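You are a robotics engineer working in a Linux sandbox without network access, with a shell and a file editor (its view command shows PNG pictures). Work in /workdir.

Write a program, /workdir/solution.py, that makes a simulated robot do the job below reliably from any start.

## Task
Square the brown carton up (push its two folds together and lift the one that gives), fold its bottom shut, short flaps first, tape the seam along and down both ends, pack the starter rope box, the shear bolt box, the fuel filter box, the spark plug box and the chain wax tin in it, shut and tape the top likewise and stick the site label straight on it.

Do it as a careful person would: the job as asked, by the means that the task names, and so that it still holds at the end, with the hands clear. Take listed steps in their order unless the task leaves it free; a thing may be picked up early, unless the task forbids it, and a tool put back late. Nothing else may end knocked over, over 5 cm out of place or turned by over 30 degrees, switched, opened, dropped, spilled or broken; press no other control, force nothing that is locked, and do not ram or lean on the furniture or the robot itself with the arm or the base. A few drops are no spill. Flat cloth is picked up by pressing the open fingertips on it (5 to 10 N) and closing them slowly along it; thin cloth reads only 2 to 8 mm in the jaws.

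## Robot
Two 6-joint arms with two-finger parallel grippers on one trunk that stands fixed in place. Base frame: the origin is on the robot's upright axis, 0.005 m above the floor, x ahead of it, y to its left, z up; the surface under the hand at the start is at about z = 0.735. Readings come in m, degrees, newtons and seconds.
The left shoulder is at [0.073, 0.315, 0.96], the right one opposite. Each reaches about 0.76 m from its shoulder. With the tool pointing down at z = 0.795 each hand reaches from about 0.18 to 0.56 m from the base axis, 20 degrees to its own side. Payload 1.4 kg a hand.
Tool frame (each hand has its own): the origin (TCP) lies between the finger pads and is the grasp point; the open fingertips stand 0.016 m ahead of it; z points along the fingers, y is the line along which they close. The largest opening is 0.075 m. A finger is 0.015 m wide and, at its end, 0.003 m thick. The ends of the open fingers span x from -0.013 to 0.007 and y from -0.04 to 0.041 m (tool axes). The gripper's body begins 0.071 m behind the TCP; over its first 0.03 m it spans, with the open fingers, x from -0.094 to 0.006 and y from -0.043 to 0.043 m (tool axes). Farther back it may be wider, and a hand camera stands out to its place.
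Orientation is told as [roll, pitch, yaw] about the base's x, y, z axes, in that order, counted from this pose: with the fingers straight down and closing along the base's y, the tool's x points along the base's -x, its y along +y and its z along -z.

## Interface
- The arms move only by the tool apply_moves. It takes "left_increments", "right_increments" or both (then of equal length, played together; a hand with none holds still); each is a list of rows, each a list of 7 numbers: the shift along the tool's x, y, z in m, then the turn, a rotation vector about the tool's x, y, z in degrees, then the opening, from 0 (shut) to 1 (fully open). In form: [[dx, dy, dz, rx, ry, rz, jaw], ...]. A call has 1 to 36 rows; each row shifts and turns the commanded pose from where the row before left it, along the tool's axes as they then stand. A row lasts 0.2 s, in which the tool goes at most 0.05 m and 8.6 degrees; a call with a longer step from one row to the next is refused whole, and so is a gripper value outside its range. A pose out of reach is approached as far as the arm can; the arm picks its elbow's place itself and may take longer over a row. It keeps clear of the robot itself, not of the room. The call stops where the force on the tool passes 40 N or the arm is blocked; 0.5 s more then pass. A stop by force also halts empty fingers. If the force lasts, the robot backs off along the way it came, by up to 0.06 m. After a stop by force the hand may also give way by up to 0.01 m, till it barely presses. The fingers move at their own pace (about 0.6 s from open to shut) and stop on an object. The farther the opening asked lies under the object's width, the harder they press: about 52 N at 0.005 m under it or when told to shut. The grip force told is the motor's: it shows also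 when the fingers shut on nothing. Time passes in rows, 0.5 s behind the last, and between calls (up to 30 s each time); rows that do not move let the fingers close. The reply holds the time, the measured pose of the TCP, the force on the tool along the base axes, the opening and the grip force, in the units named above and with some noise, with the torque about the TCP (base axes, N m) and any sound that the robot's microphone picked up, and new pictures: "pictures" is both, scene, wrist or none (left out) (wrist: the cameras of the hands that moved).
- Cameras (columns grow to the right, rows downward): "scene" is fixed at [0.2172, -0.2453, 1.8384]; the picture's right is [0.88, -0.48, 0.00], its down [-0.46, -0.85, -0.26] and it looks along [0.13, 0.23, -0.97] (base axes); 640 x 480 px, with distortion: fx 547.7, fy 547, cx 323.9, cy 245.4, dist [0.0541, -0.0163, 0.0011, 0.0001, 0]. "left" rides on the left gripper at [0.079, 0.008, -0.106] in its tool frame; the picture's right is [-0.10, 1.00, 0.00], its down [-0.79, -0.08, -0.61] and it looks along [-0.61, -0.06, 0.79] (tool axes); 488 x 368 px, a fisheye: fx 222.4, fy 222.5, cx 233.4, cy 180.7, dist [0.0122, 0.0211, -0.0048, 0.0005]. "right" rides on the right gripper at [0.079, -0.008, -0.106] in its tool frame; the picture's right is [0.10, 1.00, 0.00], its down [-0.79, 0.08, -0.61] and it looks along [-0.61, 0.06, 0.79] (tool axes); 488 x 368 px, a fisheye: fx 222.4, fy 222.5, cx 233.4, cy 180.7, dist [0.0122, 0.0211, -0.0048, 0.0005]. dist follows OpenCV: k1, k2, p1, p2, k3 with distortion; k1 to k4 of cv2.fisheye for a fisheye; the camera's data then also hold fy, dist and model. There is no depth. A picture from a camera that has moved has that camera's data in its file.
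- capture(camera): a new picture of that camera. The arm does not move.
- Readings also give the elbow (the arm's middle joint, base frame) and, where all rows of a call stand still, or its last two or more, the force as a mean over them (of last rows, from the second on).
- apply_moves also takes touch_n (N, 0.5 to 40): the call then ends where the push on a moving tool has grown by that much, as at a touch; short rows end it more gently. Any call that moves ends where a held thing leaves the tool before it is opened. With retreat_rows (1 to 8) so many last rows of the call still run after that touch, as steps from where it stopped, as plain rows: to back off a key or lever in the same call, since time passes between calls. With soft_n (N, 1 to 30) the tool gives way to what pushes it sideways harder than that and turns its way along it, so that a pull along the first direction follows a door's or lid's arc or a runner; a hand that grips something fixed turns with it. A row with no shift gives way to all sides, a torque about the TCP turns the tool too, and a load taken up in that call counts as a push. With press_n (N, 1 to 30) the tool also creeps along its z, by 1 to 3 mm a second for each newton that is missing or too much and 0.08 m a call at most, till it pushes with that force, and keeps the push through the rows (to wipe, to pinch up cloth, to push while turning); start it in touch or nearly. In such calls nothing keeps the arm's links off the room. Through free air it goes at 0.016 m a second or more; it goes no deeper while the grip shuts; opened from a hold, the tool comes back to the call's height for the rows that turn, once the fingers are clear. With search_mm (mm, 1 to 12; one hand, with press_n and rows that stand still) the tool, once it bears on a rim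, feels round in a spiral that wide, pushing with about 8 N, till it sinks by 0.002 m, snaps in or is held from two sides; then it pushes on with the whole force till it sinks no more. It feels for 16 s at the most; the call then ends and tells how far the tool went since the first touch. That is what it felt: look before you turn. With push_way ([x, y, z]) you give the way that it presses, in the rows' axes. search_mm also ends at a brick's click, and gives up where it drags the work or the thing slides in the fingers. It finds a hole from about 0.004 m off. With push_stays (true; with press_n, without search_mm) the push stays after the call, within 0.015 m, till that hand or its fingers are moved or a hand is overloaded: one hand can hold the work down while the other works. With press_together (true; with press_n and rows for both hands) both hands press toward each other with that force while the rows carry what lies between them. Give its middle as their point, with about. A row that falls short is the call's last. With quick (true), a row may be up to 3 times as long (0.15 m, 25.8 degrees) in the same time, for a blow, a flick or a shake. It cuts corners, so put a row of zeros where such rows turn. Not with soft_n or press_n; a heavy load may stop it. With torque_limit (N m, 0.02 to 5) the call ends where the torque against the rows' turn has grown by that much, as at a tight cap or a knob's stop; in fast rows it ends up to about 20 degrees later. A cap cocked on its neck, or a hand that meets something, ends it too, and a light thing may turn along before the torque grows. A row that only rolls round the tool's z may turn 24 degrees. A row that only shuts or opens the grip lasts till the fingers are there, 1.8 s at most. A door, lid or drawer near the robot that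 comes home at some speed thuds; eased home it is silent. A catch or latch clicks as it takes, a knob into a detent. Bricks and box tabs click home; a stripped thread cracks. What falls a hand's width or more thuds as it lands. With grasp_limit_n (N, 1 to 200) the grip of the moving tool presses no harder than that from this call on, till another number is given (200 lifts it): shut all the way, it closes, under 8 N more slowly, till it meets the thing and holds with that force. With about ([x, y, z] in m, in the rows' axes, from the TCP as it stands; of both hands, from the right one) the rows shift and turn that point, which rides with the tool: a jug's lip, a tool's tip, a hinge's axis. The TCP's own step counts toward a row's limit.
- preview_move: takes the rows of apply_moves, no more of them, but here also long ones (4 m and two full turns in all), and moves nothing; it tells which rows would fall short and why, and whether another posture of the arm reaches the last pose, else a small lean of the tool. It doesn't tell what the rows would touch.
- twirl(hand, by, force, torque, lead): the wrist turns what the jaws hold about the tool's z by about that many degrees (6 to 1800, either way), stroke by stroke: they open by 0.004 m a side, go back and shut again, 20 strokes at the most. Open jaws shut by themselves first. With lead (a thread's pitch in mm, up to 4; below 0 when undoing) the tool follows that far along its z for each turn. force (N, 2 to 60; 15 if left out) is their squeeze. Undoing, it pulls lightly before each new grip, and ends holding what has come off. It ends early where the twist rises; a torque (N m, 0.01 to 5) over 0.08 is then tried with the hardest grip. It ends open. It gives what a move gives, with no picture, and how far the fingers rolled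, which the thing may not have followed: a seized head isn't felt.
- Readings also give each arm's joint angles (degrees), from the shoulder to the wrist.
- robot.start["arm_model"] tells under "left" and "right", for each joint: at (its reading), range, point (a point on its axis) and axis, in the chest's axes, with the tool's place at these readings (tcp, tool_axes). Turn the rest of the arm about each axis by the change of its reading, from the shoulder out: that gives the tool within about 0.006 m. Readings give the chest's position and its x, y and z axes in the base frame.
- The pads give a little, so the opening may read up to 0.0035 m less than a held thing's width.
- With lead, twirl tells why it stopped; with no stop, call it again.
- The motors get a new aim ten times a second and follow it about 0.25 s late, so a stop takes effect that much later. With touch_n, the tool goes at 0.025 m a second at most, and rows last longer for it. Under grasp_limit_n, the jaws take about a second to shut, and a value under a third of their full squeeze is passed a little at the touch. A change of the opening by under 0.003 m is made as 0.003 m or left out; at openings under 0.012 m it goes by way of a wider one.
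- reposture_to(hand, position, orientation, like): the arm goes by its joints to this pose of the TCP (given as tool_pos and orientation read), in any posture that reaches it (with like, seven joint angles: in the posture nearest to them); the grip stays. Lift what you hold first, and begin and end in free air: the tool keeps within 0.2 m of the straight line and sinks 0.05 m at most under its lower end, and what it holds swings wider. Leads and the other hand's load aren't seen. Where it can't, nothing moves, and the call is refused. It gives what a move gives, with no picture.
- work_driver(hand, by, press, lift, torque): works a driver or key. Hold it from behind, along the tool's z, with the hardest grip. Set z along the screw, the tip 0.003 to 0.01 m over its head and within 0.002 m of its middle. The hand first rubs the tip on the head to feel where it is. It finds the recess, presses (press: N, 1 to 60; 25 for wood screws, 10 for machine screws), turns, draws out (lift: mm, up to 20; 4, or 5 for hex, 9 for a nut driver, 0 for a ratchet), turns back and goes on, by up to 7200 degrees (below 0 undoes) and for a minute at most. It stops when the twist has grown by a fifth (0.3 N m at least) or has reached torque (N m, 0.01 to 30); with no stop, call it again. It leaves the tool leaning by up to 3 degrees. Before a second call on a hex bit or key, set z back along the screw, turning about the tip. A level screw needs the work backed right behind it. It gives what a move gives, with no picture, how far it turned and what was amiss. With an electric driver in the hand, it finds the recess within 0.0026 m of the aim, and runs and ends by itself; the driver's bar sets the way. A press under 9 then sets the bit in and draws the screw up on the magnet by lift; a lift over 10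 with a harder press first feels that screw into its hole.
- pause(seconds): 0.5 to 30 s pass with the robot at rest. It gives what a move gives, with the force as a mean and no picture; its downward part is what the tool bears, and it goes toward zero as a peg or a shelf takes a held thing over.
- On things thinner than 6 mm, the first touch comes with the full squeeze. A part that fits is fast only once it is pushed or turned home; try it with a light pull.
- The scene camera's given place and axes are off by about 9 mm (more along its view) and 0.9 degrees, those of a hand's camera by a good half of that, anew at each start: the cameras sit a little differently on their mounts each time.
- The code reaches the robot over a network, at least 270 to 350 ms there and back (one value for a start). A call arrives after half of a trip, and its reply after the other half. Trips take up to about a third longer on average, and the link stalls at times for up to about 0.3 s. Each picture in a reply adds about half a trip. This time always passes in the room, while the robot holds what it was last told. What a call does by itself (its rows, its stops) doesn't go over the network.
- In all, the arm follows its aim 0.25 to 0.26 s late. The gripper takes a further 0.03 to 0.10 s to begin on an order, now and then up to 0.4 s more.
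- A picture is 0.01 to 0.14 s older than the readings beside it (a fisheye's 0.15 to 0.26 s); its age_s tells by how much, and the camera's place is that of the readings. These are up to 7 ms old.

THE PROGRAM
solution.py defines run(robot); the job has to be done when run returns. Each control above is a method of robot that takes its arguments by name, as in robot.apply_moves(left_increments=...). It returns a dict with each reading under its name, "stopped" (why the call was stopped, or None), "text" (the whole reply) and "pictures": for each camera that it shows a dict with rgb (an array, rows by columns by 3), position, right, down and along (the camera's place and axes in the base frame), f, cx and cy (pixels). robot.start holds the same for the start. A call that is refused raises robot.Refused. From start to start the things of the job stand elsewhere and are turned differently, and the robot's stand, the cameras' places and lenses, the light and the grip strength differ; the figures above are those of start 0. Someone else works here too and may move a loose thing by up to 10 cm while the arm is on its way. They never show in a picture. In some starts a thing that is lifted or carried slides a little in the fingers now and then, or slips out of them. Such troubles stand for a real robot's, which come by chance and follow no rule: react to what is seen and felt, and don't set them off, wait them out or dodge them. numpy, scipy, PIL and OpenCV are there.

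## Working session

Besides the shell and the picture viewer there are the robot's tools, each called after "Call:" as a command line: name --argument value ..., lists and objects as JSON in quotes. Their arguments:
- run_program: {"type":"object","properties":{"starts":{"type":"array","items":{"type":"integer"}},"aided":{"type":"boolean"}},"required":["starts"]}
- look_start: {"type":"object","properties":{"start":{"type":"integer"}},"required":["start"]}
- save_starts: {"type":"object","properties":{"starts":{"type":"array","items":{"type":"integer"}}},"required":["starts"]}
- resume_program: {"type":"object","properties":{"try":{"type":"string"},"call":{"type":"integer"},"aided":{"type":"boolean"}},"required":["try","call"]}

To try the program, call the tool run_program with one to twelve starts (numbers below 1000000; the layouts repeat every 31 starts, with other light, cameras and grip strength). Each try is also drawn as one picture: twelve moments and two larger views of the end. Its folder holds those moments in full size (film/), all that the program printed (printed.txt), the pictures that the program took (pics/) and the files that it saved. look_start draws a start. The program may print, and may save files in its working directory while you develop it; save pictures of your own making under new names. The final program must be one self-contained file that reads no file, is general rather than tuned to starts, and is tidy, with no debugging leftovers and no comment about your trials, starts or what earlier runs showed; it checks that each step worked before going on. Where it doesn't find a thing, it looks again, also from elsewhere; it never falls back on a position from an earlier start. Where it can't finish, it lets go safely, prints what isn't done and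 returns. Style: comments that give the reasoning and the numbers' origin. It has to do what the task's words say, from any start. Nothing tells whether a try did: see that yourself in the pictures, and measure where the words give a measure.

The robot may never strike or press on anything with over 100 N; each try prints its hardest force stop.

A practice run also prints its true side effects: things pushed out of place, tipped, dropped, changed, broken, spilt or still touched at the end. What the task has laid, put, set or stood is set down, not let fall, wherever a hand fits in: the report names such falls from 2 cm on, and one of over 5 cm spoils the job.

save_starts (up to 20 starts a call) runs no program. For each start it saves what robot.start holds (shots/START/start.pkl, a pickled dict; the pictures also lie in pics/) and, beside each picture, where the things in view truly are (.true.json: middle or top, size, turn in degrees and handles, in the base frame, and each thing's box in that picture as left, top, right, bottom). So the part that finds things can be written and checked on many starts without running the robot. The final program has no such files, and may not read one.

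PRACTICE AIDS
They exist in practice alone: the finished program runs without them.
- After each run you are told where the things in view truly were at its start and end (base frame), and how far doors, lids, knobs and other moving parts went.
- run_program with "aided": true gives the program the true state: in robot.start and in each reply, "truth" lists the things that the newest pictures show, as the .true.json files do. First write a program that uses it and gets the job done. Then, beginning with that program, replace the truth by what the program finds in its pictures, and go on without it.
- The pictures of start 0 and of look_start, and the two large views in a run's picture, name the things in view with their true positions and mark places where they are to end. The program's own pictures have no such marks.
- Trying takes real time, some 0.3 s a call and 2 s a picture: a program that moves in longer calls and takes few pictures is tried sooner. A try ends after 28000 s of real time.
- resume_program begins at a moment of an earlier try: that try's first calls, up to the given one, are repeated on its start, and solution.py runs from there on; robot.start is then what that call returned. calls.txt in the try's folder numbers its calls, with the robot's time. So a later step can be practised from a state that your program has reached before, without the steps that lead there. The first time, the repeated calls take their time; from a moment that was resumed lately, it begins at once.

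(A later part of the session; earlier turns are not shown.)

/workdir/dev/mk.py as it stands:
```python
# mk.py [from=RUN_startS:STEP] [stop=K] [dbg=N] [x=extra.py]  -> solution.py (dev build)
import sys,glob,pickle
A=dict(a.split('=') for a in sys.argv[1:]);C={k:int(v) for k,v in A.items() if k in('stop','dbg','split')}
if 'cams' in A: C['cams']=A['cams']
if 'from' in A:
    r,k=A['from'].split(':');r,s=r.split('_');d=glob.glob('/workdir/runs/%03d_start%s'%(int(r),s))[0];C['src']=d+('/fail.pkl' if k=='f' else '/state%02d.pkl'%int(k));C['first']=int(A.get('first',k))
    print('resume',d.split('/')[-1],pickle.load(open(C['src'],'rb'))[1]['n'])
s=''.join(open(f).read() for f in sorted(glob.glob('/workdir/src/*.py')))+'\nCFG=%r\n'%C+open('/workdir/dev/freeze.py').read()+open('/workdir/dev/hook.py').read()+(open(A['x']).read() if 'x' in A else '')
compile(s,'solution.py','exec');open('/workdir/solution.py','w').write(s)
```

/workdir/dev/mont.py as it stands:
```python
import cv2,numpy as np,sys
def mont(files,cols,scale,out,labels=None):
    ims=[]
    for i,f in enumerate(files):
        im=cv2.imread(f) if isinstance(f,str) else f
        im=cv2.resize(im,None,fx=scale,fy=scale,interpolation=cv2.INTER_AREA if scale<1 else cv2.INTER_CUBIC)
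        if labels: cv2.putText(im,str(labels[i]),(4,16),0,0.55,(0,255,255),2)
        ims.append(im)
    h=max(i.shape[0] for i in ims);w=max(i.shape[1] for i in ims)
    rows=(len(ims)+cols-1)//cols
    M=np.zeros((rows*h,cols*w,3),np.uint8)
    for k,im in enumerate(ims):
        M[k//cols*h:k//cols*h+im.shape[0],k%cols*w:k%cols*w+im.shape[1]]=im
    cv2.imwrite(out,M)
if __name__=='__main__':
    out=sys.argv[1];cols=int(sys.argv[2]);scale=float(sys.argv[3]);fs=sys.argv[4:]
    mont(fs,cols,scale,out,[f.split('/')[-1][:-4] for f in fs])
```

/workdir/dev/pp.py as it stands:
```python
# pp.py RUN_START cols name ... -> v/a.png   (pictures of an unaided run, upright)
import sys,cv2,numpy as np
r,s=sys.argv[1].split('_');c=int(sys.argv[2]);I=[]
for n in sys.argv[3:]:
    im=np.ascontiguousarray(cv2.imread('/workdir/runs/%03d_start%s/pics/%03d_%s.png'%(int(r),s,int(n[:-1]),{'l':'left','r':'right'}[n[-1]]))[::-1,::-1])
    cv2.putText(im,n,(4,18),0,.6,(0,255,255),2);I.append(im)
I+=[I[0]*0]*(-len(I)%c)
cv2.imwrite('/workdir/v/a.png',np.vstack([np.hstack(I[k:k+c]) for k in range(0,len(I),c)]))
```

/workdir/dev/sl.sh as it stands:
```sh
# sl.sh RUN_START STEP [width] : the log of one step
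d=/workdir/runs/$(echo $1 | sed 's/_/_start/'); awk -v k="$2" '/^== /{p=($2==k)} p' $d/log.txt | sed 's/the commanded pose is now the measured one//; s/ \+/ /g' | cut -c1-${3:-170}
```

View /workdir/v/b.png

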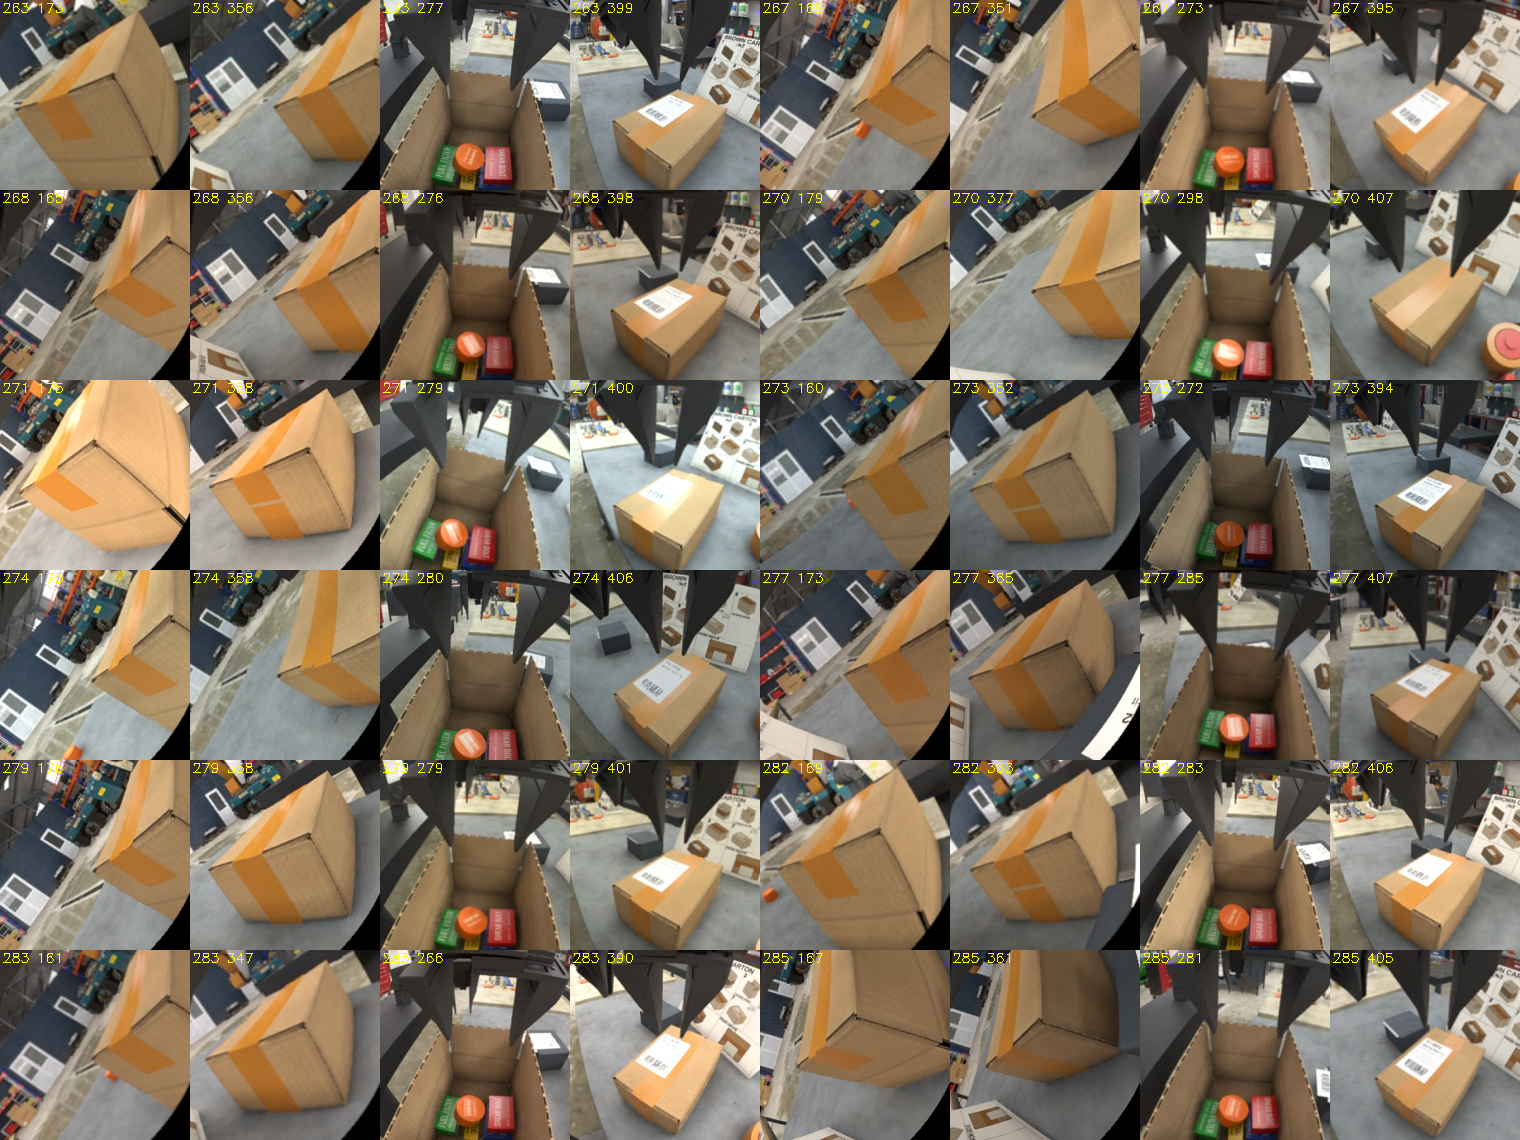

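```bash
cd /workdir && python3 dev/mk.py dbg=0 && cat dev/hook.py | head -90
```

```text
# ======== dev hook
np.set_printoptions(precision=3,suppress=True,linewidth=220)
class G: n=0;t=0;b=None;f=None;truth={};seen={};views=[]
def LOG(*a):
    if G.f is None: G.f=open('log.txt','w')
    print(*['%.4g'%x if isinstance(x,float) else x for x in a],file=G.f,flush=True)
def TRUE():
    S=G.seen
    return ' '.join('%s=%d'%(''.join(w[0] for w in n.split()),t['now']) for n,t in sorted(S.items()) if 'now' in t and abs(t['now'])>2 and n not in('back wall','right wall'))+''.join(' %s=%s %d'%(n[:5],S[n]['centre'][:2],S[n]['yaw']) for n in ('brown carton',) if n in S)
def STATE(b,arms=None):
    return ' '.join('|%s e%s %.0fd F%s g%d'%(a.name[0],((apply(a.pose,a.aim.at)-apply(a.aim.pose,a.aim.at))*1e3).round().astype(int),norm(change_of(a.pose,a.aim.pose)[3:]),a.felt.round().astype(int),a.gap*1e3) for a in arms or b.arms)
def DBG(tag,level=1):
    b=G.b
    if level<=CFG.get('dbg',1):
        r=_call(b,'apply_moves',**{a.name+'_increments':[[0]*6+[float(a.aim.gap/OPENING)]] for a in b.arms},pictures=CFG.get('cams','both'))
        for a in b.arms:
            if a.name in r['pictures']: View(r['pictures'][a.name],a,b.arms)
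    LOG('  >',tag,'#%d t=%.0f'%(G.n,G.t),STATE(b),TRUE())
_call0=Rig.call
def _call(s,control,**k):
    G.n+=1
    r=_call0(s,control,**k);G.t=r['t']
    for a in s.arms: a.felt=np.array(r[a.name+'_force'])
    G.seen={t['name'].replace('brown carton ',''):t for t in r.get('truth',[])};G.truth.update(G.seen)
    odd={a:v for a,v in r.items() if not a.startswith(('left_','right_','chest','left joints','right joints','stopped ')) and a not in('t','text','truth','pictures','stops so far') and v}
    if 'scene' in (r.get('pictures') or {}): os.makedirs('views',exist_ok=True);pickle.dump(dict(r['pictures']['scene']),open('views/%03d_scene.pkl'%G.n,'wb'))
    if odd and list(odd)!=['heard'] or 'thud' in str(odd): LOG('  !! #%d'%G.n,odd,STATE(s))
    return r
Rig.call=_call
_move=Rig.move
def _mv(s,paths,speed=.12,rest=0,**k):
    n=CFG.get('split',0);L=max(map(len,paths.values()))
    if not n or speed>.2 or L<=n: return _move(s,paths,speed,rest,**k)
    h=''
    for i in range(0,L,n):
        r=_move(s,{a:p[i:i+n] or p[-1:] for a,p in paths.items()},speed,rest*(i+n>=L),**k);h+=r['heard'];DBG('%d/%d'%(min(i+n,L),L))
    return dict(r,heard=h)
Rig.move=_mv
_vinit=View.__init__
def _vi(s,*a):
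    _vinit(s,*a);s.n=G.n;os.makedirs('views',exist_ok=True)
    pickle.dump(dict(s.__dict__,arm=s.arm.name,loads={a.name:tuple(x)[1:] for a,x in s.loads.items()},states={a.name:x for a,x in s.states.items()}),open('views/%03d_%s.pkl'%(G.n,s.arm.name),'wb'))
View.__init__=_vi
_acc=Thing.accept
def _ac(s,f):
    old=s.pose;r=_acc(s,f)
    if G.n>18 or not r: LOG('  fit #%d'%G.n,s.name,'' if r else 'NO',f.values[:2],np.round(f.values[2:]).astype(int),'m%.2f %d'%(f.match,f.shown),'' if old is None else 'd%s'%np.round(np.r_[(f.values[:2]-old[:2,3])*1e3,wrap(f.values[2]-yaw_of(old))]).astype(int),TRUE() if s.name=='carton' else '')
    return r
Thing.accept=_ac
_finit=Failed.__init__
def _fi(s,*a):
    _finit(s,*a);LOG('  FAILED #%d'%G.n,*a);G.lost=getattr(G,'lost',0)+('nowhere' in a[0])
    if G.lost>1: raise KeyError('lost')
Failed.__init__=_fi
def run(robot):
    import traceback
    first=0;src=CFG.get('src')
    if src:
        class R0: start=pickle.load(open('/workdir/shots/0/start.pkl','rb'))
        b=Bench(R0);b.robot=robot;m=thaw(b,src);G.n=m['n'];first=CFG['first'];G.truth=m.get('truth',{})
    else: b=Bench(robot)
    G.b=b
    try:
        for k,(name,step,*ar) in enumerate(STEPS):
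            if k<first: continue
            freeze(b,'state%02d.pkl'%k,n=G.n,truth=G.truth)
            if k>=CFG.get('stop',99): break
            LOG('== %d %s #%d t=%.0f cpu=%.0f'%(k,name,G.n,G.t,time.process_time()));persist(step,b,*ar)
        else: freeze(b,'state%02d.pkl'%(k+1),n=G.n,truth=G.truth)
        if 'extra' in globals(): extra(b);freeze(b,'state99.pkl',n=G.n,truth=G.truth)
        LOG('== END #%d t=%.0f'%(G.n,G.t))
    except Exception as e:
        LOG(traceback.format_exc() if not isinstance(e,Failed) and getattr(G,"lost",0)<2 else ' <- '.join('%s:%d'%(x.name,x.lineno) for x in traceback.extract_tb(e.__traceback__)[::-1]));freeze(b,'fail.pkl',n=G.n,truth=G.truth);print('FAIL',e)
        CFG['dbg']=9;DBG('fail')
def peek(b,arm,P,ways):
    for yaw,pitch,d in ways:
        aim=Aim(hand(P,yaw,pitch)@turn(Y,-20)@shift(z=-d)@turn(Y,20)@shift(*FINGERTIP-arm.mount[:3,3]),0)
        if room(arm,[aim],b.obstacles()+b.other_arm(arm))>.005: b.travel({arm:aim});b.look([arm]);LOG('peek',G.n,yaw,pitch,d);return
    LOG('no peek')
def INSIDE(b):
    if 'brown carton' not in G.truth: return ''
    c=G.truth['brown carton'];F=placed(*c['centre'][:2],0,c['yaw'])@shift(y=-.077);F=F@turn(Z,180*(F[0,1]<0));z=.96-b.left.shoulder[2,3]
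    return ' '.join('%s%s y%d t%s;'%(g.name.split()[1],(apply(inv(F),np.array(t['centre'])-z*Z)*1e3).round().astype(int),wrap(t['yaw']-c['yaw'],180),t.get('tilt','')) for g in b.goods for t in [G.seen.get(g.name)] if t and norm(np.array(t['centre'][:2])-F[:2,3])<.13)
def LAT():
    from scipy.optimize import least_squares as ls
    g,c=G.seen.get('red tape gun'),G.seen.get('inside')
    if not(g and c and 'tilt' in g and 'handles' in g): return 'lat?'
    r=G.b.right;R0=r.pose@r.load.seat;R0[:3,3]=g['centre']
    def res(v):
```

Call:
run_program --starts '[270]' --aided true

```text
start 270: the program ran to its end; ended at 1180 s after 352 calls; force stops 0; side effects: none; picture: runs/188_start270/film.png
truly, at the start (base frame, m): brown carton middle [0.404, 0.123, 0.749], turned -80.0 degrees; starter rope box middle [0.397, 0.52, 0.759], turned 33.0 degrees; brown carton inside top [0.36, 0.115, 0.825], turned -80.0 degrees; shear bolt box middle [0.255, 0.499, 0.762], turned 77.0 degrees; fuel filter box middle [0.373, 0.346, 0.766], turned -56.0 degrees; spark plug box middle [0.239, 0.3, 0.76], turned 38.0 degrees; chain wax tin middle [0.385, -0.442, 0.764], turned 67.0 degrees; site label middle [0.47, 0.353, 0.822], turned -80.0 degrees; label feeder middle [0.495, 0.358, 0.784], turned -80.0 degrees; brown carton left bottom flap middle [0.314, 0.143, 0.755], turned to 0.0 degrees (shut 90.0, open 0.0); brown carton left wall middle [0.398, 0.157, 0.755], turned to 2.0 degrees (shut 90.0, open 0.0); brown carton left top flap middle [0.481, 0.172, 0.755], turned to 0.0 degrees (shut 90.0, open 0.0); red tape gun middle [0.492, -0.236, 0.776], turned 16.0 degrees; brown carton front bottom flap middle [0.317, 0.107, 0.749], turned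 to 0.0 degrees (shut 90.0, open 0.0); brown carton front top flap middle [0.491, 0.139, 0.749], turned to 0.0 degrees (shut 90.0, open 0.0); brown carton right bottom flap middle [0.353, -0.074, 0.751], turned to -0.0 degrees (shut 90.0, open 0.0)
truly, at the end (base frame, m): brown carton middle [0.464, 0.047, 0.799], turned 4.0 degrees; site label middle [0.464, 0.001, 0.852], turned -86.0 degrees; label feeder middle [0.495, 0.357, 0.784], turned -80.0 degrees
truly, parts that move: brown carton left bottom flap turns from 90 (shut) to 0 (open) degrees: 0 at the start, 0 to 161.8 on the way, 89.7 at the end; brown carton left wall turns from 90 (shut) to 0 (open) degrees: 2 at the start, 2 to 135 on the way, 90.7 at the end; brown carton left top flap turns from 90 (shut) to 0 (open) degrees: 0 at the start, 0 to 153.6 on the way, 93.6 at the end; brown carton front bottom flap turns from 90 (shut) to 0 (open) degrees: 0 at the start, -1.5 to 90.7 on the way, 90 at the end; brown carton front top flap turns from 90 (shut) to 0 (open) degrees: 0 at the start, -0.3 to 90.7 on the way, 90.6 at the end; brown carton right bottom flap turns from 90 (shut) to 0 (open) degrees: -0 at the start, -0 to 159 on the way, 89.9 at the end; brown carton back bottom flap turns from 90 (shut) to 0 (open) degrees: 0 at the start, -7.6 to 90.6 on the way, 90 at the end; brown carton right wall turns from 90 (shut) to 0 (open) degrees: 2 at the start, 2 to 135 on the way, 90.7 at the end
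```

```bash
cd /workdir && cp /tmp/final_187.py solution.py; for s in 14 17 18; do sh dev/sl.sh 188_270 $s | cut -c1-220; done; cat dev/env.py; ls runs/187_start270/pics | tail -30
```

```text
== 14 fold the top's long flaps #254 t=842 cpu=86
 spot [ 0.46 -0.025] 12 0.009717 
 fit #257 carton [ 0.362 -0.004] [-92 90 1 92 -2 92] m0.69 1231 d[ 1 -5 0] ltf=91 lw=90 rbf=89 rtf=96 brown=[0.29, 0.005] 89
 > astride #258 t=862 |l e[ 0 0 -1] 0d F[ 2 -1 1] g0 |r e[0 2 1] 0d F[ 0 -1 1] g40 bbf=90 ltf=91 lw=90 rtf=96 brown=[0.29, 0.005] 89
 > pinched #260 t=865 |l e[ 0 0 -1] 0d F[1 0 1] g0 |r e[0 2 1] 0d F[0 0 2] g2 bbf=90 ltf=91 lw=90 rtf=96 brown=[0.29, 0.005] 89
 fit #262 carton [ 0.458 -0.025] [-168 90 5 92 -2 92] m0.71 1390 d[-4 3 0] bbf=90 ltf=91 lw=90 rtf=96 brown=[0.449, 0.045] 15
 spot [ 0.458 -0.025] 12 0.01 here
 fit #264 carton [ 0.455 -0.028] [-166 90 6 92 4 92] m0.80 1054 d[-3 -4 2] bbf=90 fbf=90 ltf=91 lw=90 rtf=96 brown=[0.449, 0.045] 15
 folded [-4.988 -1.951] |l e[ 0 -1 -5] 0d F[ 2 -2 9] g35 |r e[ 0 -1 -2] 1d F[-1 0 0] g50 bbf=90 fbf=90 ftf=90 ltf=91 lw=90 rtf=96 brown=[0.448, 0.048] 15
 fit #269 carton [ 0.461 -0.027] [-165 89 57 92 6 92] m0.75 1392 d[6 1 1] fbf=90 ftf=52 lbf=89 ltf=91 lw=90 rtf=96 brown=[0.448, 0.048] 15
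 stands -0.7801926
 fit #271 carton [ 0.455 -0.026] [-165 89 56 92 8 92] m0.60 744 d[-6 1 0] fbf=90 ftf=52 ltf=91 lw=90 rbf=89 rtf=96 brown=[0.448, 0.048] 15
 folded [-2.963 -4.218] |l e[ 0 1 -3] 0d F[0 0 0] g75 |r e[ 1 1 -4] 0d F[2 1 9] g35 bbf=90 btf=90 fbf=90 ftf=52 ltf=91 lw=90 rtf=96 brown=[0.449, 0.047] 14
 fit #276 carton [ 0.461 -0.028] [-165 89 57 92 33 92] m0.75 1172 d[ 6 -1 0] btf=52 fbf=90 ftf=52 lbf=89 ltf=91 lw=90 rtf=96 brown=[0.449, 0.047] 14
 stands -0.8864926
== 17 lay the label on #313 t=1038 cpu=99
 spot [ 0.46 -0.025] -6 0.015 
 fit #315 carton [ 0.454 -0.028] [-165 90 90 90 90 90] m0.47 716 d[-5 -3 0] bbf=90 btf=90 fbf=90 ftf=90 ltf=94 lw=90 brown=[0.449, 0.047] 14
 fit #317 carton [ 0.458 -0.029] [184 90 90 90 90 90] m0.51 723 d[-2 -4 10] bbf=90 btf=90 fbf=90 ftf=90 lbf=89 ltf=94 lw=90 brown=[0.465, 0.047] 4
 spot [ 0.458 -0.029] 3 0.015 here
 fit #319 label [0.462 0.354] [10] m0.90 223 d[0 0 0] 
 fit #321 label [0.459 0.352] [10] m0.96 157 d[-3 -2 0] 
 fit #322 label [0.461 0.354] [10] m0.94 387 d[2 1 0] 
 peel |l e[ 3 -1 1] 0d F[ 0 0 -4] g8
 peel |l e[4 0 3] 1d F[ 0 0 -1] g0
 peel |l e[-1 3 -2] 0d F[ 1 0 -1] g0
 peel |l e[-1 2 -1] 0d F[ 1 1 -3] g0
 peel |l e[ 1 1 -1] 0d F[ 1 1 -3] g0
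 label grip [0]
 label place [0. 0.03] 0.015
 fit #331 carton [ 0.462 -0.032] [-176 89 90 90 90 90] m0.69 777 d[ 4 -4 0] btf=90 ftf=90 lbf=89 ltf=94 lw=90 brown=[0.465, 0.047] 4
 fit #334 carton [ 0.463 -0.03 ] [-176 89 90 90 90 90] m0.84 1034 d[2 2 0] bbf=90 btf=90 fbf=90 ftf=90 lbf=89 ltf=94 lw=90 brown=[0.465, 0.047] 4
== 18 press it down #339 t=1119 cpu=103
 fit #342 carton [ 0.463 -0.028] [-177 89 90 90 90 90] m0.61 1398 d[-1 2 -1] bbf=90 btf=90 fbf=90 ftf=90 lbf=89 ltf=93 lw=90 brown=[0.464, 0.047] 4
 label (array([-0.002, -0. , -0.008, 0.366]), np.float64(0.9723859158756488), np.float64(403.9811321176854)) -86 lw=90 brown=[0.464, 0.047] 4
 fit #345 carton [ 0.461 -0.027] [-177 89 90 90 90 90] m0.73 989 d[-1 1 -1] bbf=90 btf=90 fbf=90 ftf=90 lbf=89 ltf=93 lw=90 brown=[0.464, 0.047] 4
 fit #351 carton [ 0.462 -0.028] [-178 89 90 90 90 90] m0.55 1389 d[ 1 -2 0] bbf=90 btf=90 fbf=90 ftf=90 lbf=89 ltf=93 lw=90 brown=[0.464, 0.047] 4
 label (array([-0. , -0. , -0.008, 0.787]), np.float64(0.9728164195969513), np.float64(410.6512866639563)) -86 lw=90 brown=[0.464, 0.047] 4
# exec'd by offline scripts: loads src + helpers
import sys,glob,pickle,time,os,json
sys.path.insert(0,'/workdir/dev')
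for _f in sorted(glob.glob('/workdir/src/*.py')): exec(compile(open(_f).read(),_f,'exec'))
from tr import truth,start
from mont import mont
np.set_printoptions(precision=3,suppress=True,linewidth=200)
def load_survey(s,cal=True):
    d=glob.glob('/workdir/runs/042_start%d'%s)[0];st,A=pickle.load(open(d+'/survey.pkl','rb'));arms={}
    for n,a in A.items():
        arms[n]=Arm(n,start(s));arms[n].__dict__.update({k:x for k,x in a.items() if k!='shoulder'})
    views=[]
    for x in st:
        v=View.__new__(View);v.__dict__.update(x);v.arm=arms[x['arm']];v.states={arms[n]:q for n,q in x['states'].items()};v.loads={};views.append(v)
    arms=list(arms.values())
    if cal:
        for a,(z,m,sh,cl) in zip(arms,pickle.load(open(d+'/cal.pkl','rb'))): a.zero_error=z;a.mount=m;a.shoulder=shift(*sh-.74*Z);a.cloud=cl-.74*Z
    for v in views: v.place()
    for a in arms: a.grey=balance([v for v in views if v.arm is a])
    return views,arms,d
def drawpoly(im,v,P,col,k=1,closed=True):
    P=np.asarray(P,float);Q=np.vstack([np.linspace(a,b,8) for a,b in zip(P,np.roll(P,-1,0))]);uv=v.pixels(apply(inv(v.pose),Q))
    cv2.polylines(im,[np.int32(((uv+.5)*k-.5)*16)],True,col,1,cv2.LINE_AA,4)
def big(v,k): return cv2.resize(v.rgb[...,::-1],None,fx=k,fy=k,interpolation=cv2.INTER_CUBIC)

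def outline(im,v,faces,col=(255,0,255)):
    cv2.drawContours(im,cv2.findContours(silhouette(v,faces),cv2.RETR_LIST,cv2.CHAIN_APPROX_NONE)[0],-1,col,1)
class FakeRobot:
    class Refused(Exception): pass
    def __init__(s,n): s.start=start(n)
def replay_survey(s):
    views,arms,d=load_survey(s,False);b=Bench(FakeRobot(s));b.left,b.right=b.arms=arms;it=iter(views)
    for v in views:v.maps={}
    b.swing=lambda *a,**k:None;b.look=lambda *a:[next(it),next(it)]
    b.survey();del b.swing,b.look;return b,views
def fake_bench(s):
    f='/workdir/dev/benches/%d.pkl'%s
    if os.path.exists(f):
        b=Bench(FakeRobot(s));thaw(b,f);return b
    b=Bench(FakeRobot(s));T=truth(s);z0=[t for t in T.values() if 'box' in t['name']][0]['foot_top_z'][0]
    for a in b.arms: a.shoulder=Chain(a.side,z0).shoulder;a.aim=Aim(a.links(SURVEY[-1])[-1],0);a.gap=0
    I=T['brown carton inside'];b.carton.pose=placed(*I['top'][:2],0,I['yaw'])@shift(.075,.045)
    for t in b.things[2:]:
        n=[k for k in T if k.endswith(t.name)]
        if n: t.pose=placed(*T[n[0]]['centre'][:2],t.height,T[n[0]]['yaw']+90*(t is b.label))
    return b
exec(open('/workdir/dev/freeze.py').read())
def LOG(*a): pass
def DBG(*a): pass
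def STATE(*a): return ""
CFG={}
def dry(b,verbose=False):
    "make a bench run without a robot: moves succeed at once, things are where expected"
    global gauge,fit,coloured,colours_across
    b.rows=0
    for t in b.loose:
        if t.arm is None: t.arm=b.right if t is b.gun or t.round else b.left
    def call(control,**k):
        b.rows+=max([len(v) for n,v in k.items() if n.endswith('increments')]+[0])+4;G.n+=1
        for a in b.arms:
            q=a.joints_for(shift(*.02*unit(a.aim.force)*(norm(a.aim.force)>18))@a.aim.pose)[0];a.read_joints=q-a.zero_error-a.strain(q,a.aim)[1]
            if a.aim.gap>0 or not a.load.blocks: a.gap=a.aim.gap
            if 'grasp_limit_n' in k and a.name+'_increments' in k and a.aim.gap==0:
                t=min([t for t in b.things if t.pose is not None],key=lambda t:distance_to(t.blocks(),np.r_[a.tip,0][None]));a.gap=getattr(t,'width',.003)
        return {'stopped':None,'heard':''}
    def move(paths,speed=.12,rest=0,**k):
        r=Rig.move(b,paths,speed,rest,**k);G.n-=1;b.rows-=4;call('',**k,**{a.name+'_increments':[] for a in paths});f=sys._getframe(1)
        return dict(r,heard='rip rip'+' snap'*('cut' in (f.f_locals.get('part'),f.f_back.f_locals.get('part'))))
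    b.move=move;b.call=call;b.look=lambda *a:[None]
    Thing.refit=lambda *a,**k:True;Thing.best_fit=lambda t,*a:Fit(np.r_[t.pose[:2,3],yaw_of(t.pose),getattr(t,'corner',0),getattr(t,'flaps',np.zeros(8))[:4]],1,999,1);gauge=lambda *a:None;coloured=lambda *a:-1;colours_across=lambda v,t,l,o:np.array([[[0,0,abs(y)*20]]*2 for y in o]);fit=lambda *a:Fit(np.zeros(len(a[2])),1,999,0)
    return b
def load_views(run,*ns,state=None):
    d=glob.glob('/workdir/runs/%03d_start%s'%tuple(map(int,run.split('_'))))[0];b=Bench(FakeRobot(0));thaw(b,d+'/'+state+'.pkl' if state else sorted(glob.glob(d+'/state*.pkl'))[-1]);arms={a.name:a for a in b.arms};out=[]
    for n in ns:
        for f in sorted(glob.glob(d+'/views/%03d_[lr]*.pkl'%n)):
            x=pickle.load(open(f,'rb'));v=View.__new__(View);v.__dict__.update(x);v.arm=arms[x['arm']];v.states={arms[k]:q for k,q in x['states'].items()};v.loads={arms[k]:Load(None,*q) for k,q in x.get('loads',{}).items()};v.place();out.append(v)
    return b,out
def topview(b,extra=(),k=330):
    im=np.full((int(.95*k),int(1.6*k),3),40,np.uint8)
    def px(P): P=np.asarray(P);return np.int32(np.c_[(.85-P[:,1])*k,(.95-P[:,0])*k])
    def hull(bl): return cv2.convexHull(px(apply(bl[0],np.array(list(itertools.product((-1,1),repeat=3)))*bl[1])))
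    if b.table is not None: cv2.fillPoly(im,[px(apply(b.table,TABLE_TOP[0]))],(110,110,110))
    C=dict(white=(230,230,230),card=(100,150,190),gun=(60,60,220),blue=(255,80,0),red=(0,0,255),green=(0,200,0),yellow=(0,230,230),orange=(0,130,255))
    for t in b.things:
        for bl in t.blocks(): cv2.fillPoly(im,[hull(bl)],C[t.colour])
    for bl in list(extra)+CHEST: cv2.polylines(im,[hull(bl)],True,(255,0,255),1)
    return im
def state(run,k):
    d=glob.glob('/workdir/runs/%03d_start%s'%tuple(map(int,run.split('_'))))[0];b=Bench(FakeRobot(0));thaw(b,d+('/state%02d.pkl'%k if k!='f' else '/fail.pkl'));return b
def watch(b):
    "dry bench that prints the least distance between the arms in two-handed moves"
    m=b.move
    def mv(paths,speed=.12,**k):
        if speed<.2 and max(map(len,paths.values()))>1:
            P={a:paths.get(a,[a.aim]) for a in b.arms};n=max(map(len,P.values()));d=[]
            for i in range(n):
                l,r=(P[a][min(i,len(P[a])-1)] for a in b.arms);A,B=(arm_balls(a.links(a.joints_for(x.pose)[0]),x.gap or 0,a.load) for a,x in zip(b.arms,(l,r)))
                d.append((norm(A[:,None,:3]-B[:,:3])-A[:,3:]-B[:,3]).min())
            if min(d)<.005: print('   arms apart',np.round(np.array(d)*1e3).astype(int))
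        return m(paths,speed,**k)
    b.move=mv;return b
def TRUE(*a): return ""
class G: n=0;seen={};truth={}
def INSIDE(*a): return ""
def apart(b,l,r,ld=Load(),who=False):
    A,B=(arm_balls(a.links(a.joints_for(x.pose)[0]),x.gap or 0,L) for a,x,L in zip(b.arms,(l,r),(Load(),ld)));D=norm(A[:,None,:3]-B[:,:3])-A[:,3:]-B[:,3]
    i,j=np.unravel_index(D.argmin(),D.shape)
    return (int(D.min()*1e3),A[i,3],B[j,3]) if who else int(D.min()*1e3)
def scene_px(p,P):
    R=np.array([p['right'],p['down'],p['along']]);q=(np.asarray(P,float)-p['position'])@R.T;u=q[...,:2]/q[...,2:];r=np.minimum((u**2).sum(-1,keepdims=True),1)
    return u*(1+p['dist'][0]*r+p['dist'][1]*r*r)*[p['f'],p['fy']]+[p['cx'],p['cy']]
def scene_overlay(s,b):
    p=start(s)['pictures']['scene'];im=np.ascontiguousarray(p['rgb'][...,::-1]);z=(.96-b.left.shoulder[2,3])*Z
    for F in (apply(b.table,TABLE_TOP),apply(b.leaflet.pose,LEAFLET_SHEET)): cv2.polylines(im,[np.int32(scene_px(p,rims(F)[0]+z))],True,(255,0,255),2)
    return im
def sent(a,x):
    q=a.joints_for(x.pose)[0];return x._replace(pose=a.links(q+GIVE*a.torques(a.links(q),apply(x.pose,x.at),x.force))[-1])
def pic_views(b,run,n):
    "views rebuilt from the pictures of an unaided run; b from an aided run of the same start"
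    import json
    d='/workdir/runs/%03d_start%s/pics/'%tuple(map(int,run.split('_')));P={}
    for a in b.arms:
        f=d+'%03d_%s'%(n,a.name)
        if os.path.exists(f+'.png'):
            p=json.load(open(f+'.json'));p['rgb']=cv2.imread(f+'.png')[...,::-1];P[a]=p
            m0=Arm(a.name,start(0)).mount
            a.read_joints=Chain(a.side).joints_for(camera_pose(p)@inv(m0))[0];a.aim=Aim(a.links(a.read_joints)[-1],.04);a.aim=Aim(a.pose,.04);a.gap=.04
    return [View(p,a,b.arms) for a,p in P.items()]
def LAT(*a): return ""
354_left.json
354_left.png
354_right.json
354_right.png
355_right.json
355_right.png
357_right.json
357_right.png
366_right.json
366_right.png
375_left.json
375_left.png
377_left.json
377_left.png
379_left.json
379_left.png
383_right.json
383_right.png
385_left.json
385_left.png
388_left.json
388_left.png
389_left.json
389_left.png
396_left.json
396_left.png
398_right.json
398_right.png
407_right.json
407_right.png
```

```bash
cd /workdir && cmp solution.py /tmp/final_187.py && echo same; python3 dev/pp.py 187_270 3 379l 383r 385l 396l 398r 407r; cat src/f_things.py
```

```text
same


# ---------------------------------------------------------------- the things on the table

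class Thing:
    """A rigid thing that lies on the table: how it looks, the room it takes, and where it is."""

    outline = 100  # pixels of it that have to show; a shorter piece fits too many other things
    floor = 0.0  # the height of what it lies on

    def __init__(self, name, colour, faces, boxes, yaws, height=0.0, weight=0.0, centre=(0, 0, 0)):
        self.name, self.colour, self.faces, self.boxes = name, colour, faces, boxes
        self.yaws = yaws  # the ways it may lie
        self.height = height  # of its frame over that
        self.weight, self.centre = weight, centre
        self.pose = None  # while it is not found yet, in a hand or packed
        self.home = None  # where it was first taken from
        self.arm = None  # the one on its side of the table
        self.neighbours = []

    def blocks(self):
        return [] if self.pose is None else [block(*box, self.pose) for box in self.boxes]

    def blocks_at_home(self):
        return [] if self.home is None else [block(*box, self.home) for box in self.boxes]

    def screens(self):
        """The blocks of the other things that are high enough to hide a part of this one."""
        blocks = [each for other in self.neighbours for each in Thing.blocks(other)]
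        return [(pose, half) for pose, half in blocks if pose[2, 3] + half[2] > 0.02]

    def facing(self, tool):
        """Of its poses that look alike, the one whose y is nearest to the tool's."""
        return self.pose

    def as_load(self, tool, pose=None):
        """What a tool will carry that grasps the thing where it lies, or holds it at a pose."""
        seat = inv(tool) @ (self.facing(tool) if pose is None else pose)
        blocks = [block(*box, seat) for box in self.boxes]
        return Load(self, self.weight, apply(seat, self.centre), seat, blocks, balls_on(blocks))

    def fit_at(self, views, x, y, yaw):
        def model(v):
            return {self.colour: apply(placed(v[0], v[1], self.floor + self.height, v[2]), self.faces)}
        return fit(views, model, [x, y, yaw], [0.02, 0.02, 12 if len(self.yaws) > 1 else 1e-3],
                   screens=self.screens())

    def take(self, values):
        self.pose = placed(*values[:2], self.floor + self.height, values[2])

    def accept(self, found):
        """Take a fit's values if most of the outline lies on edges, which does not happen by chance;
        less will do if it only confirms what was believed."""
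        stayed = self.pose is not None and norm(found.values[:2] - self.pose[:2, 3]) < 0.012
        good = found.match > (0.4 if stayed else 0.55) and found.shown > self.outline * (0.7 if stayed else 1)
        if good:
            self.take(found.values)
        return good

    def refit(self, views):
        """Correct the pose by views in which the thing should be about where it was."""
        return self.accept(self.fit_at(views, *self.pose[:2, 3], yaw_of(self.pose)))

    def guesses(self, views, free):
        level = self.floor + self.height + self.faces[..., 2].mean()
        plan = np.where(free, from_above(views, self.colour, level), -1)
        return [place for score, *place in likely_places(plan, self.faces, self.yaws)[:6] if score > 0.15]

    def fits_on(self, views, free):
        return [self.fit_at(views, *guess) for guess in self.guesses(views, free)]

    def best_fit(self, views, free):
        """Look for the thing where it was and on all the free cells of the ground plan."""
        fits = self.fits_on(views, free)
        if self.pose is not None:
            fits.append(self.fit_at(views, *self.pose[:2, 3], yaw_of(self.pose)))
        fits = [found for found in fits
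                if found.shown > 0.7 * self.outline and free[norm(GROUND - found.values[:2]) < 0.03].any()]
        return max(fits, key=self.merit, default=Fit(np.zeros(3), 0, 0, None))

    def merit(self, found):
        return found.match


class Gun(Thing):
    """The tape gun, which lies with its handle toward the robot."""

    width, grip = 0.022, 200  # of its handle; as hard as the jaws can
    pitches = 34, 28, 20, 10, 0

    def __init__(self):
        super().__init__("tape gun", "gun", np.vstack([GUN_HANDLE, GUN_ROLL]), GUN_BOXES,
                         range(-110, 71, 10), GUN_HALF, weight=4.3, centre=(0.015, -0.005, 0))

    @staticmethod
    def grasp(pitch=34):
        """Across the handle, just behind the roll. More pitch would put the camera on the handle."""
        return hand([-0.04 - 0.0012 * max(25 - pitch, 0), HANDLE_Y, -0.015], 0, pitch)

    def grasps(self):
        for pitch in self.pitches:
            yield (34 - pitch) / 3000, [Aim(shift(z=height) @ self.pose @ self.grasp(pitch), 0.05)
                                        for height in (0.08, 0)]

    def drooping(self, load):
        """The same load with its head sunk by anything up to 45 degrees."""
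        fan = [self.as_load(np.eye(4), turn(Y, angle) @ load.seat) for angle in (0, 22, 45)]
        return load._replace(blocks=sum((each.blocks for each in fan), []),
                             balls=np.vstack([each.balls for each in fan]),
                             droop=ROLLER - apply(inv(load.seat) @ fan[-1].seat, ROLLER))

    def drawing_paths(self):
        """Taken nearer to the handle's end, it cannot be lifted but drawn along the table."""
        inward = unit((self.arm.shoulder - self.pose)[:3, 3] * [1, 1, 0])
        for back, pitch, far, way in itertools.product((0.08, 0.11, 0.14), (25, 34, 44), (0.07, 0.04), (0, -40, 40)):
            grasp = self.pose @ hand([-back, HANDLE_Y, -0.01], 0, pitch)
            drawn = shift(*far * apply(turn(Z, way), inward)) @ grasp
            yield (back - far) / 20 + abs(way) / 2e4, [
                Aim(shift(z=0.06) @ grasp, 0.05), Aim(grasp, 0.05), *[Aim(grasp, 0)] * 4, Aim(drawn, 0),
                *[Aim(drawn, 0.05)] * 3, Aim(shift(z=0.06) @ drawn, 0.05)]


class Good(Thing):
    """One of the things to pack; its frame is in the middle of its foot."""

    grip = 12  # newtons; a light box is spoilt by a hard grip
    pitches = -2, -5, 1, 5, 12, -12, 24, 36, 48

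    def __init__(self, name, colour, size):
        self.size = length, width, height = size
        self.width, self.round = width, length == width
        box = (-length / 2, length / 2, -width / 2, width / 2, 0, height)
        outline = circle(0, 0, length / 2) if self.round else rectangle(*box[:4])
        super().__init__(name, colour, prism(outline, 0, height), [box],
                         [0] if self.round else range(0, 180, 30), weight=0.7, centre=height / 2 * Z)

    def facing(self, tool):
        apart = wrap(yaw_of(tool @ turn(Z, 90)) - 90 - yaw_of(self.pose))
        return self.pose @ turn(Z, apart if self.round else 180 * (abs(apart) > 90))

    def grasp(self, pitch=-3, lean=0):
        """Across its width, half way down. Held off its middle, it would swivel between the pads."""
        return hand([0.012 * sin(pitch), 0, self.size[2] / 2 + 0.002], 0, pitch, lean)

    def grasps(self):
        outward = np.degrees(np.arctan2(*(self.pose - self.arm.shoulder)[1::-1, 3]))
        yaws = outward + np.arange(-75, 76, 25) if self.round else yaw_of(self.pose) + np.array([0, 180])
        gap = min(self.width + 0.022, OPENING)
        for yaw, pitch, lean in itertools.product(yaws, self.pitches, (0, -8, 8, -16, 16)):
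            rise = gap / 2 * abs(sin(lean))  # of one open finger, while the other sinks as much
            pose = placed(*self.pose[:2, 3], self.floor - rise, yaw) @ self.grasp(pitch, lean)
            if 4 * rise < self.size[2] + 0.004:
                yield (abs(pitch) / 6000 + abs(lean) / 2000 + abs(wrap(yaw - outward)) / 1e5,
                       [Aim(shift(z=height) @ pose, gap) for height in (0.06, 0.03, 0)])

    def drawing_paths(self):
        """Two slanting fingers reach 12 mm down behind its far edge and draw it along."""
        for yaw, pitch, far, aside in itertools.product(range(0, 360, 30 if self.round else 90),
                                                        (30, 40, 46, 51, 56), (0.08, 0.05), (0, 0.25, -0.25)):
            deep, wide = np.roll(self.size[:2], yaw // 90)
            yield pitch / 1e4 + (0.08 - far) / 10 + abs(aside) / 100, [
                touching(self.pose @ turn(Z, yaw), [deep / 2 + out - way, aside * way, self.size[2] + up],
                         hand(0 * Z, 0, pitch), [0.006, 0, TIP - 0.012 / cos(pitch)], gap=wide / 2)
                for out, up, way in ((0.008, 0.05, 0), (0.008, 0, 0), (0, 0, far / 2), (0, 0, far), (0.008, 0.05, far))]


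class Carton(Thing):
    """The carton, with its frame on the table under its middle. It changes shape: corner is the
    angle between its walls, flaps how far each is folded in, and tilt how it rests."""

    name, colour, height = "carton", "card", 0.0
    outline = 450  # more than one corner of it

    def __init__(self):
        self.pose, self.neighbours = None, []
        self.yaws = range(-135, -40, 5)  # flat, it lies with its folds to the left and right
        self.corner, self.flaps, self.tilt = 2.0, np.zeros(8), turn(X, 90)
        self.taped = False  # whether the flaps at +z are

    def at(self, pose):
        """A likeness of the carton at another pose."""
        other = copy.copy(self)
        other.pose, other.flaps = pose, self.flaps.copy()
        return other

    def become(self, other):
        vars(self).update(vars(other))

    def shut(self):
        """Its likeness with the upper flaps taped down."""
        other = self.at(self.pose)
        other.corner, other.flaps[:4], other.taped = 90.0, 90, True
        return other

    def tipped(self, goal):
        """Its likeness after a quarter turn away from the robot. When it then stands, its ends are
        renamed so that +z is up."""
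        other = self.at(goal)
        other.tilt = (turn(Y, 90) @ inv(ahead(self.pose)) @ self.pose @ self.tilt).round()
        if other.tilt[2, 2] < 0:
            other.tilt, other.flaps = other.tilt @ turn(Y, 180), np.roll(self.flaps, 4)
            other.corner, other.taped = 180 - self.corner, False
        if other.tilt[2, 2] > 0:
            other.pose, other.tilt = goal @ other.tilt, np.eye(4)
        other.yaws = yaw_of(other.pose) + np.arange(-40, 41, 8)
        return other

    @property
    def stands(self):
        return self.tilt[2, 2] > 0.5

    @property
    def is_tube(self):
        """Whether it still lies on a long wall, as it did when it was flat."""
        return np.allclose(self.tilt, turn(X, 90))

    def holds(self, pose):
        return (np.abs(inv(self.pose) @ pose)[:2, 3] < [LONG / 2, SHORT / 2]).all()

    def shape(self, corner, flaps):
        faces = apply(self.tilt, carton_faces(corner, flaps))
        return faces - faces[..., 2].min() * Z

    @property
    def faces(self):
        return self.shape(self.corner, self.flaps)

    @property
    def boxes(self):
        return [np.c_[self.faces.min((0, 1)), self.faces.max((0, 1))].ravel()]

    @property
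    def body(self):
        """The frame in its middle."""
        return resting(self.pose, self.tilt, carton_faces(self.corner, self.flaps))

    @property
    def top(self):
        """The frame between the hinges of the standing carton's upper long flaps."""
        return self.body @ shift(z=HEIGHT / 2)

    def blocks(self):
        if self.pose is None:
            return []
        return [block(-length / 2, length / 2, -CARD, 0, 0, depth, self.body @ pose)
                for pose, length, depth in carton_panels(self.corner, self.flaps)]

    def fit_at(self, views, x, y, yaw):
        def model(v):
            return {"card": apply(placed(v[0], v[1], 0, v[2]),
                                  self.shape(v[3], np.r_[v[4:], self.flaps[4:]]))}
        # Shut flaps hold the walls square. The farther an open one was bent, the less sure is its angle.
        doubt = [0.03, 0.03, 10, 10 if self.flaps.max() < 80 else 0.5,
                 *np.where(self.flaps[:4] > 85, 0.01, 2 + self.flaps[:4] / 10)]
        return fit(views, model, [x, y, yaw, self.corner, *self.flaps[:4]], doubt, FROM_AFAR, self.screens())

    def take(self, values):
        super().take(values)
        self.corner, self.flaps[:4] = values[3] if values[3] > AJAR else 2.0, values[4:]
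        self.yaws = values[2] + np.arange(-80, 81, 8)

    def merit(self, found):
        """Turned by a quarter it has much the same outline, so less turn counts for more."""
        return found.match - (0 if self.pose is None else abs(wrap(found.values[2] - yaw_of(self.pose))) / 900)

    def fits_on(self, views, free):
        """Once it is no longer flat, the ground plan tells its place only roughly. Until it is
        tipped up, it may have opened by any angle."""
        if self.pose is None:
            return super().fits_on(views, free)
        other, fits = self.at(self.pose), []
        on_the_spot = [(*self.pose[:2, 3], yaw_of(self.pose) + turned) for turned in (-45, 0, 45)]
        for corner in (2, 25, 55, 85) if self.is_tube else [self.corner]:
            other.corner = corner
            fits += [other.fit_at(views, *covering(views, "card", other.faces, *guess))
                     for guess in other.guesses(views, free)[:2] + on_the_spot]
        return fits
```

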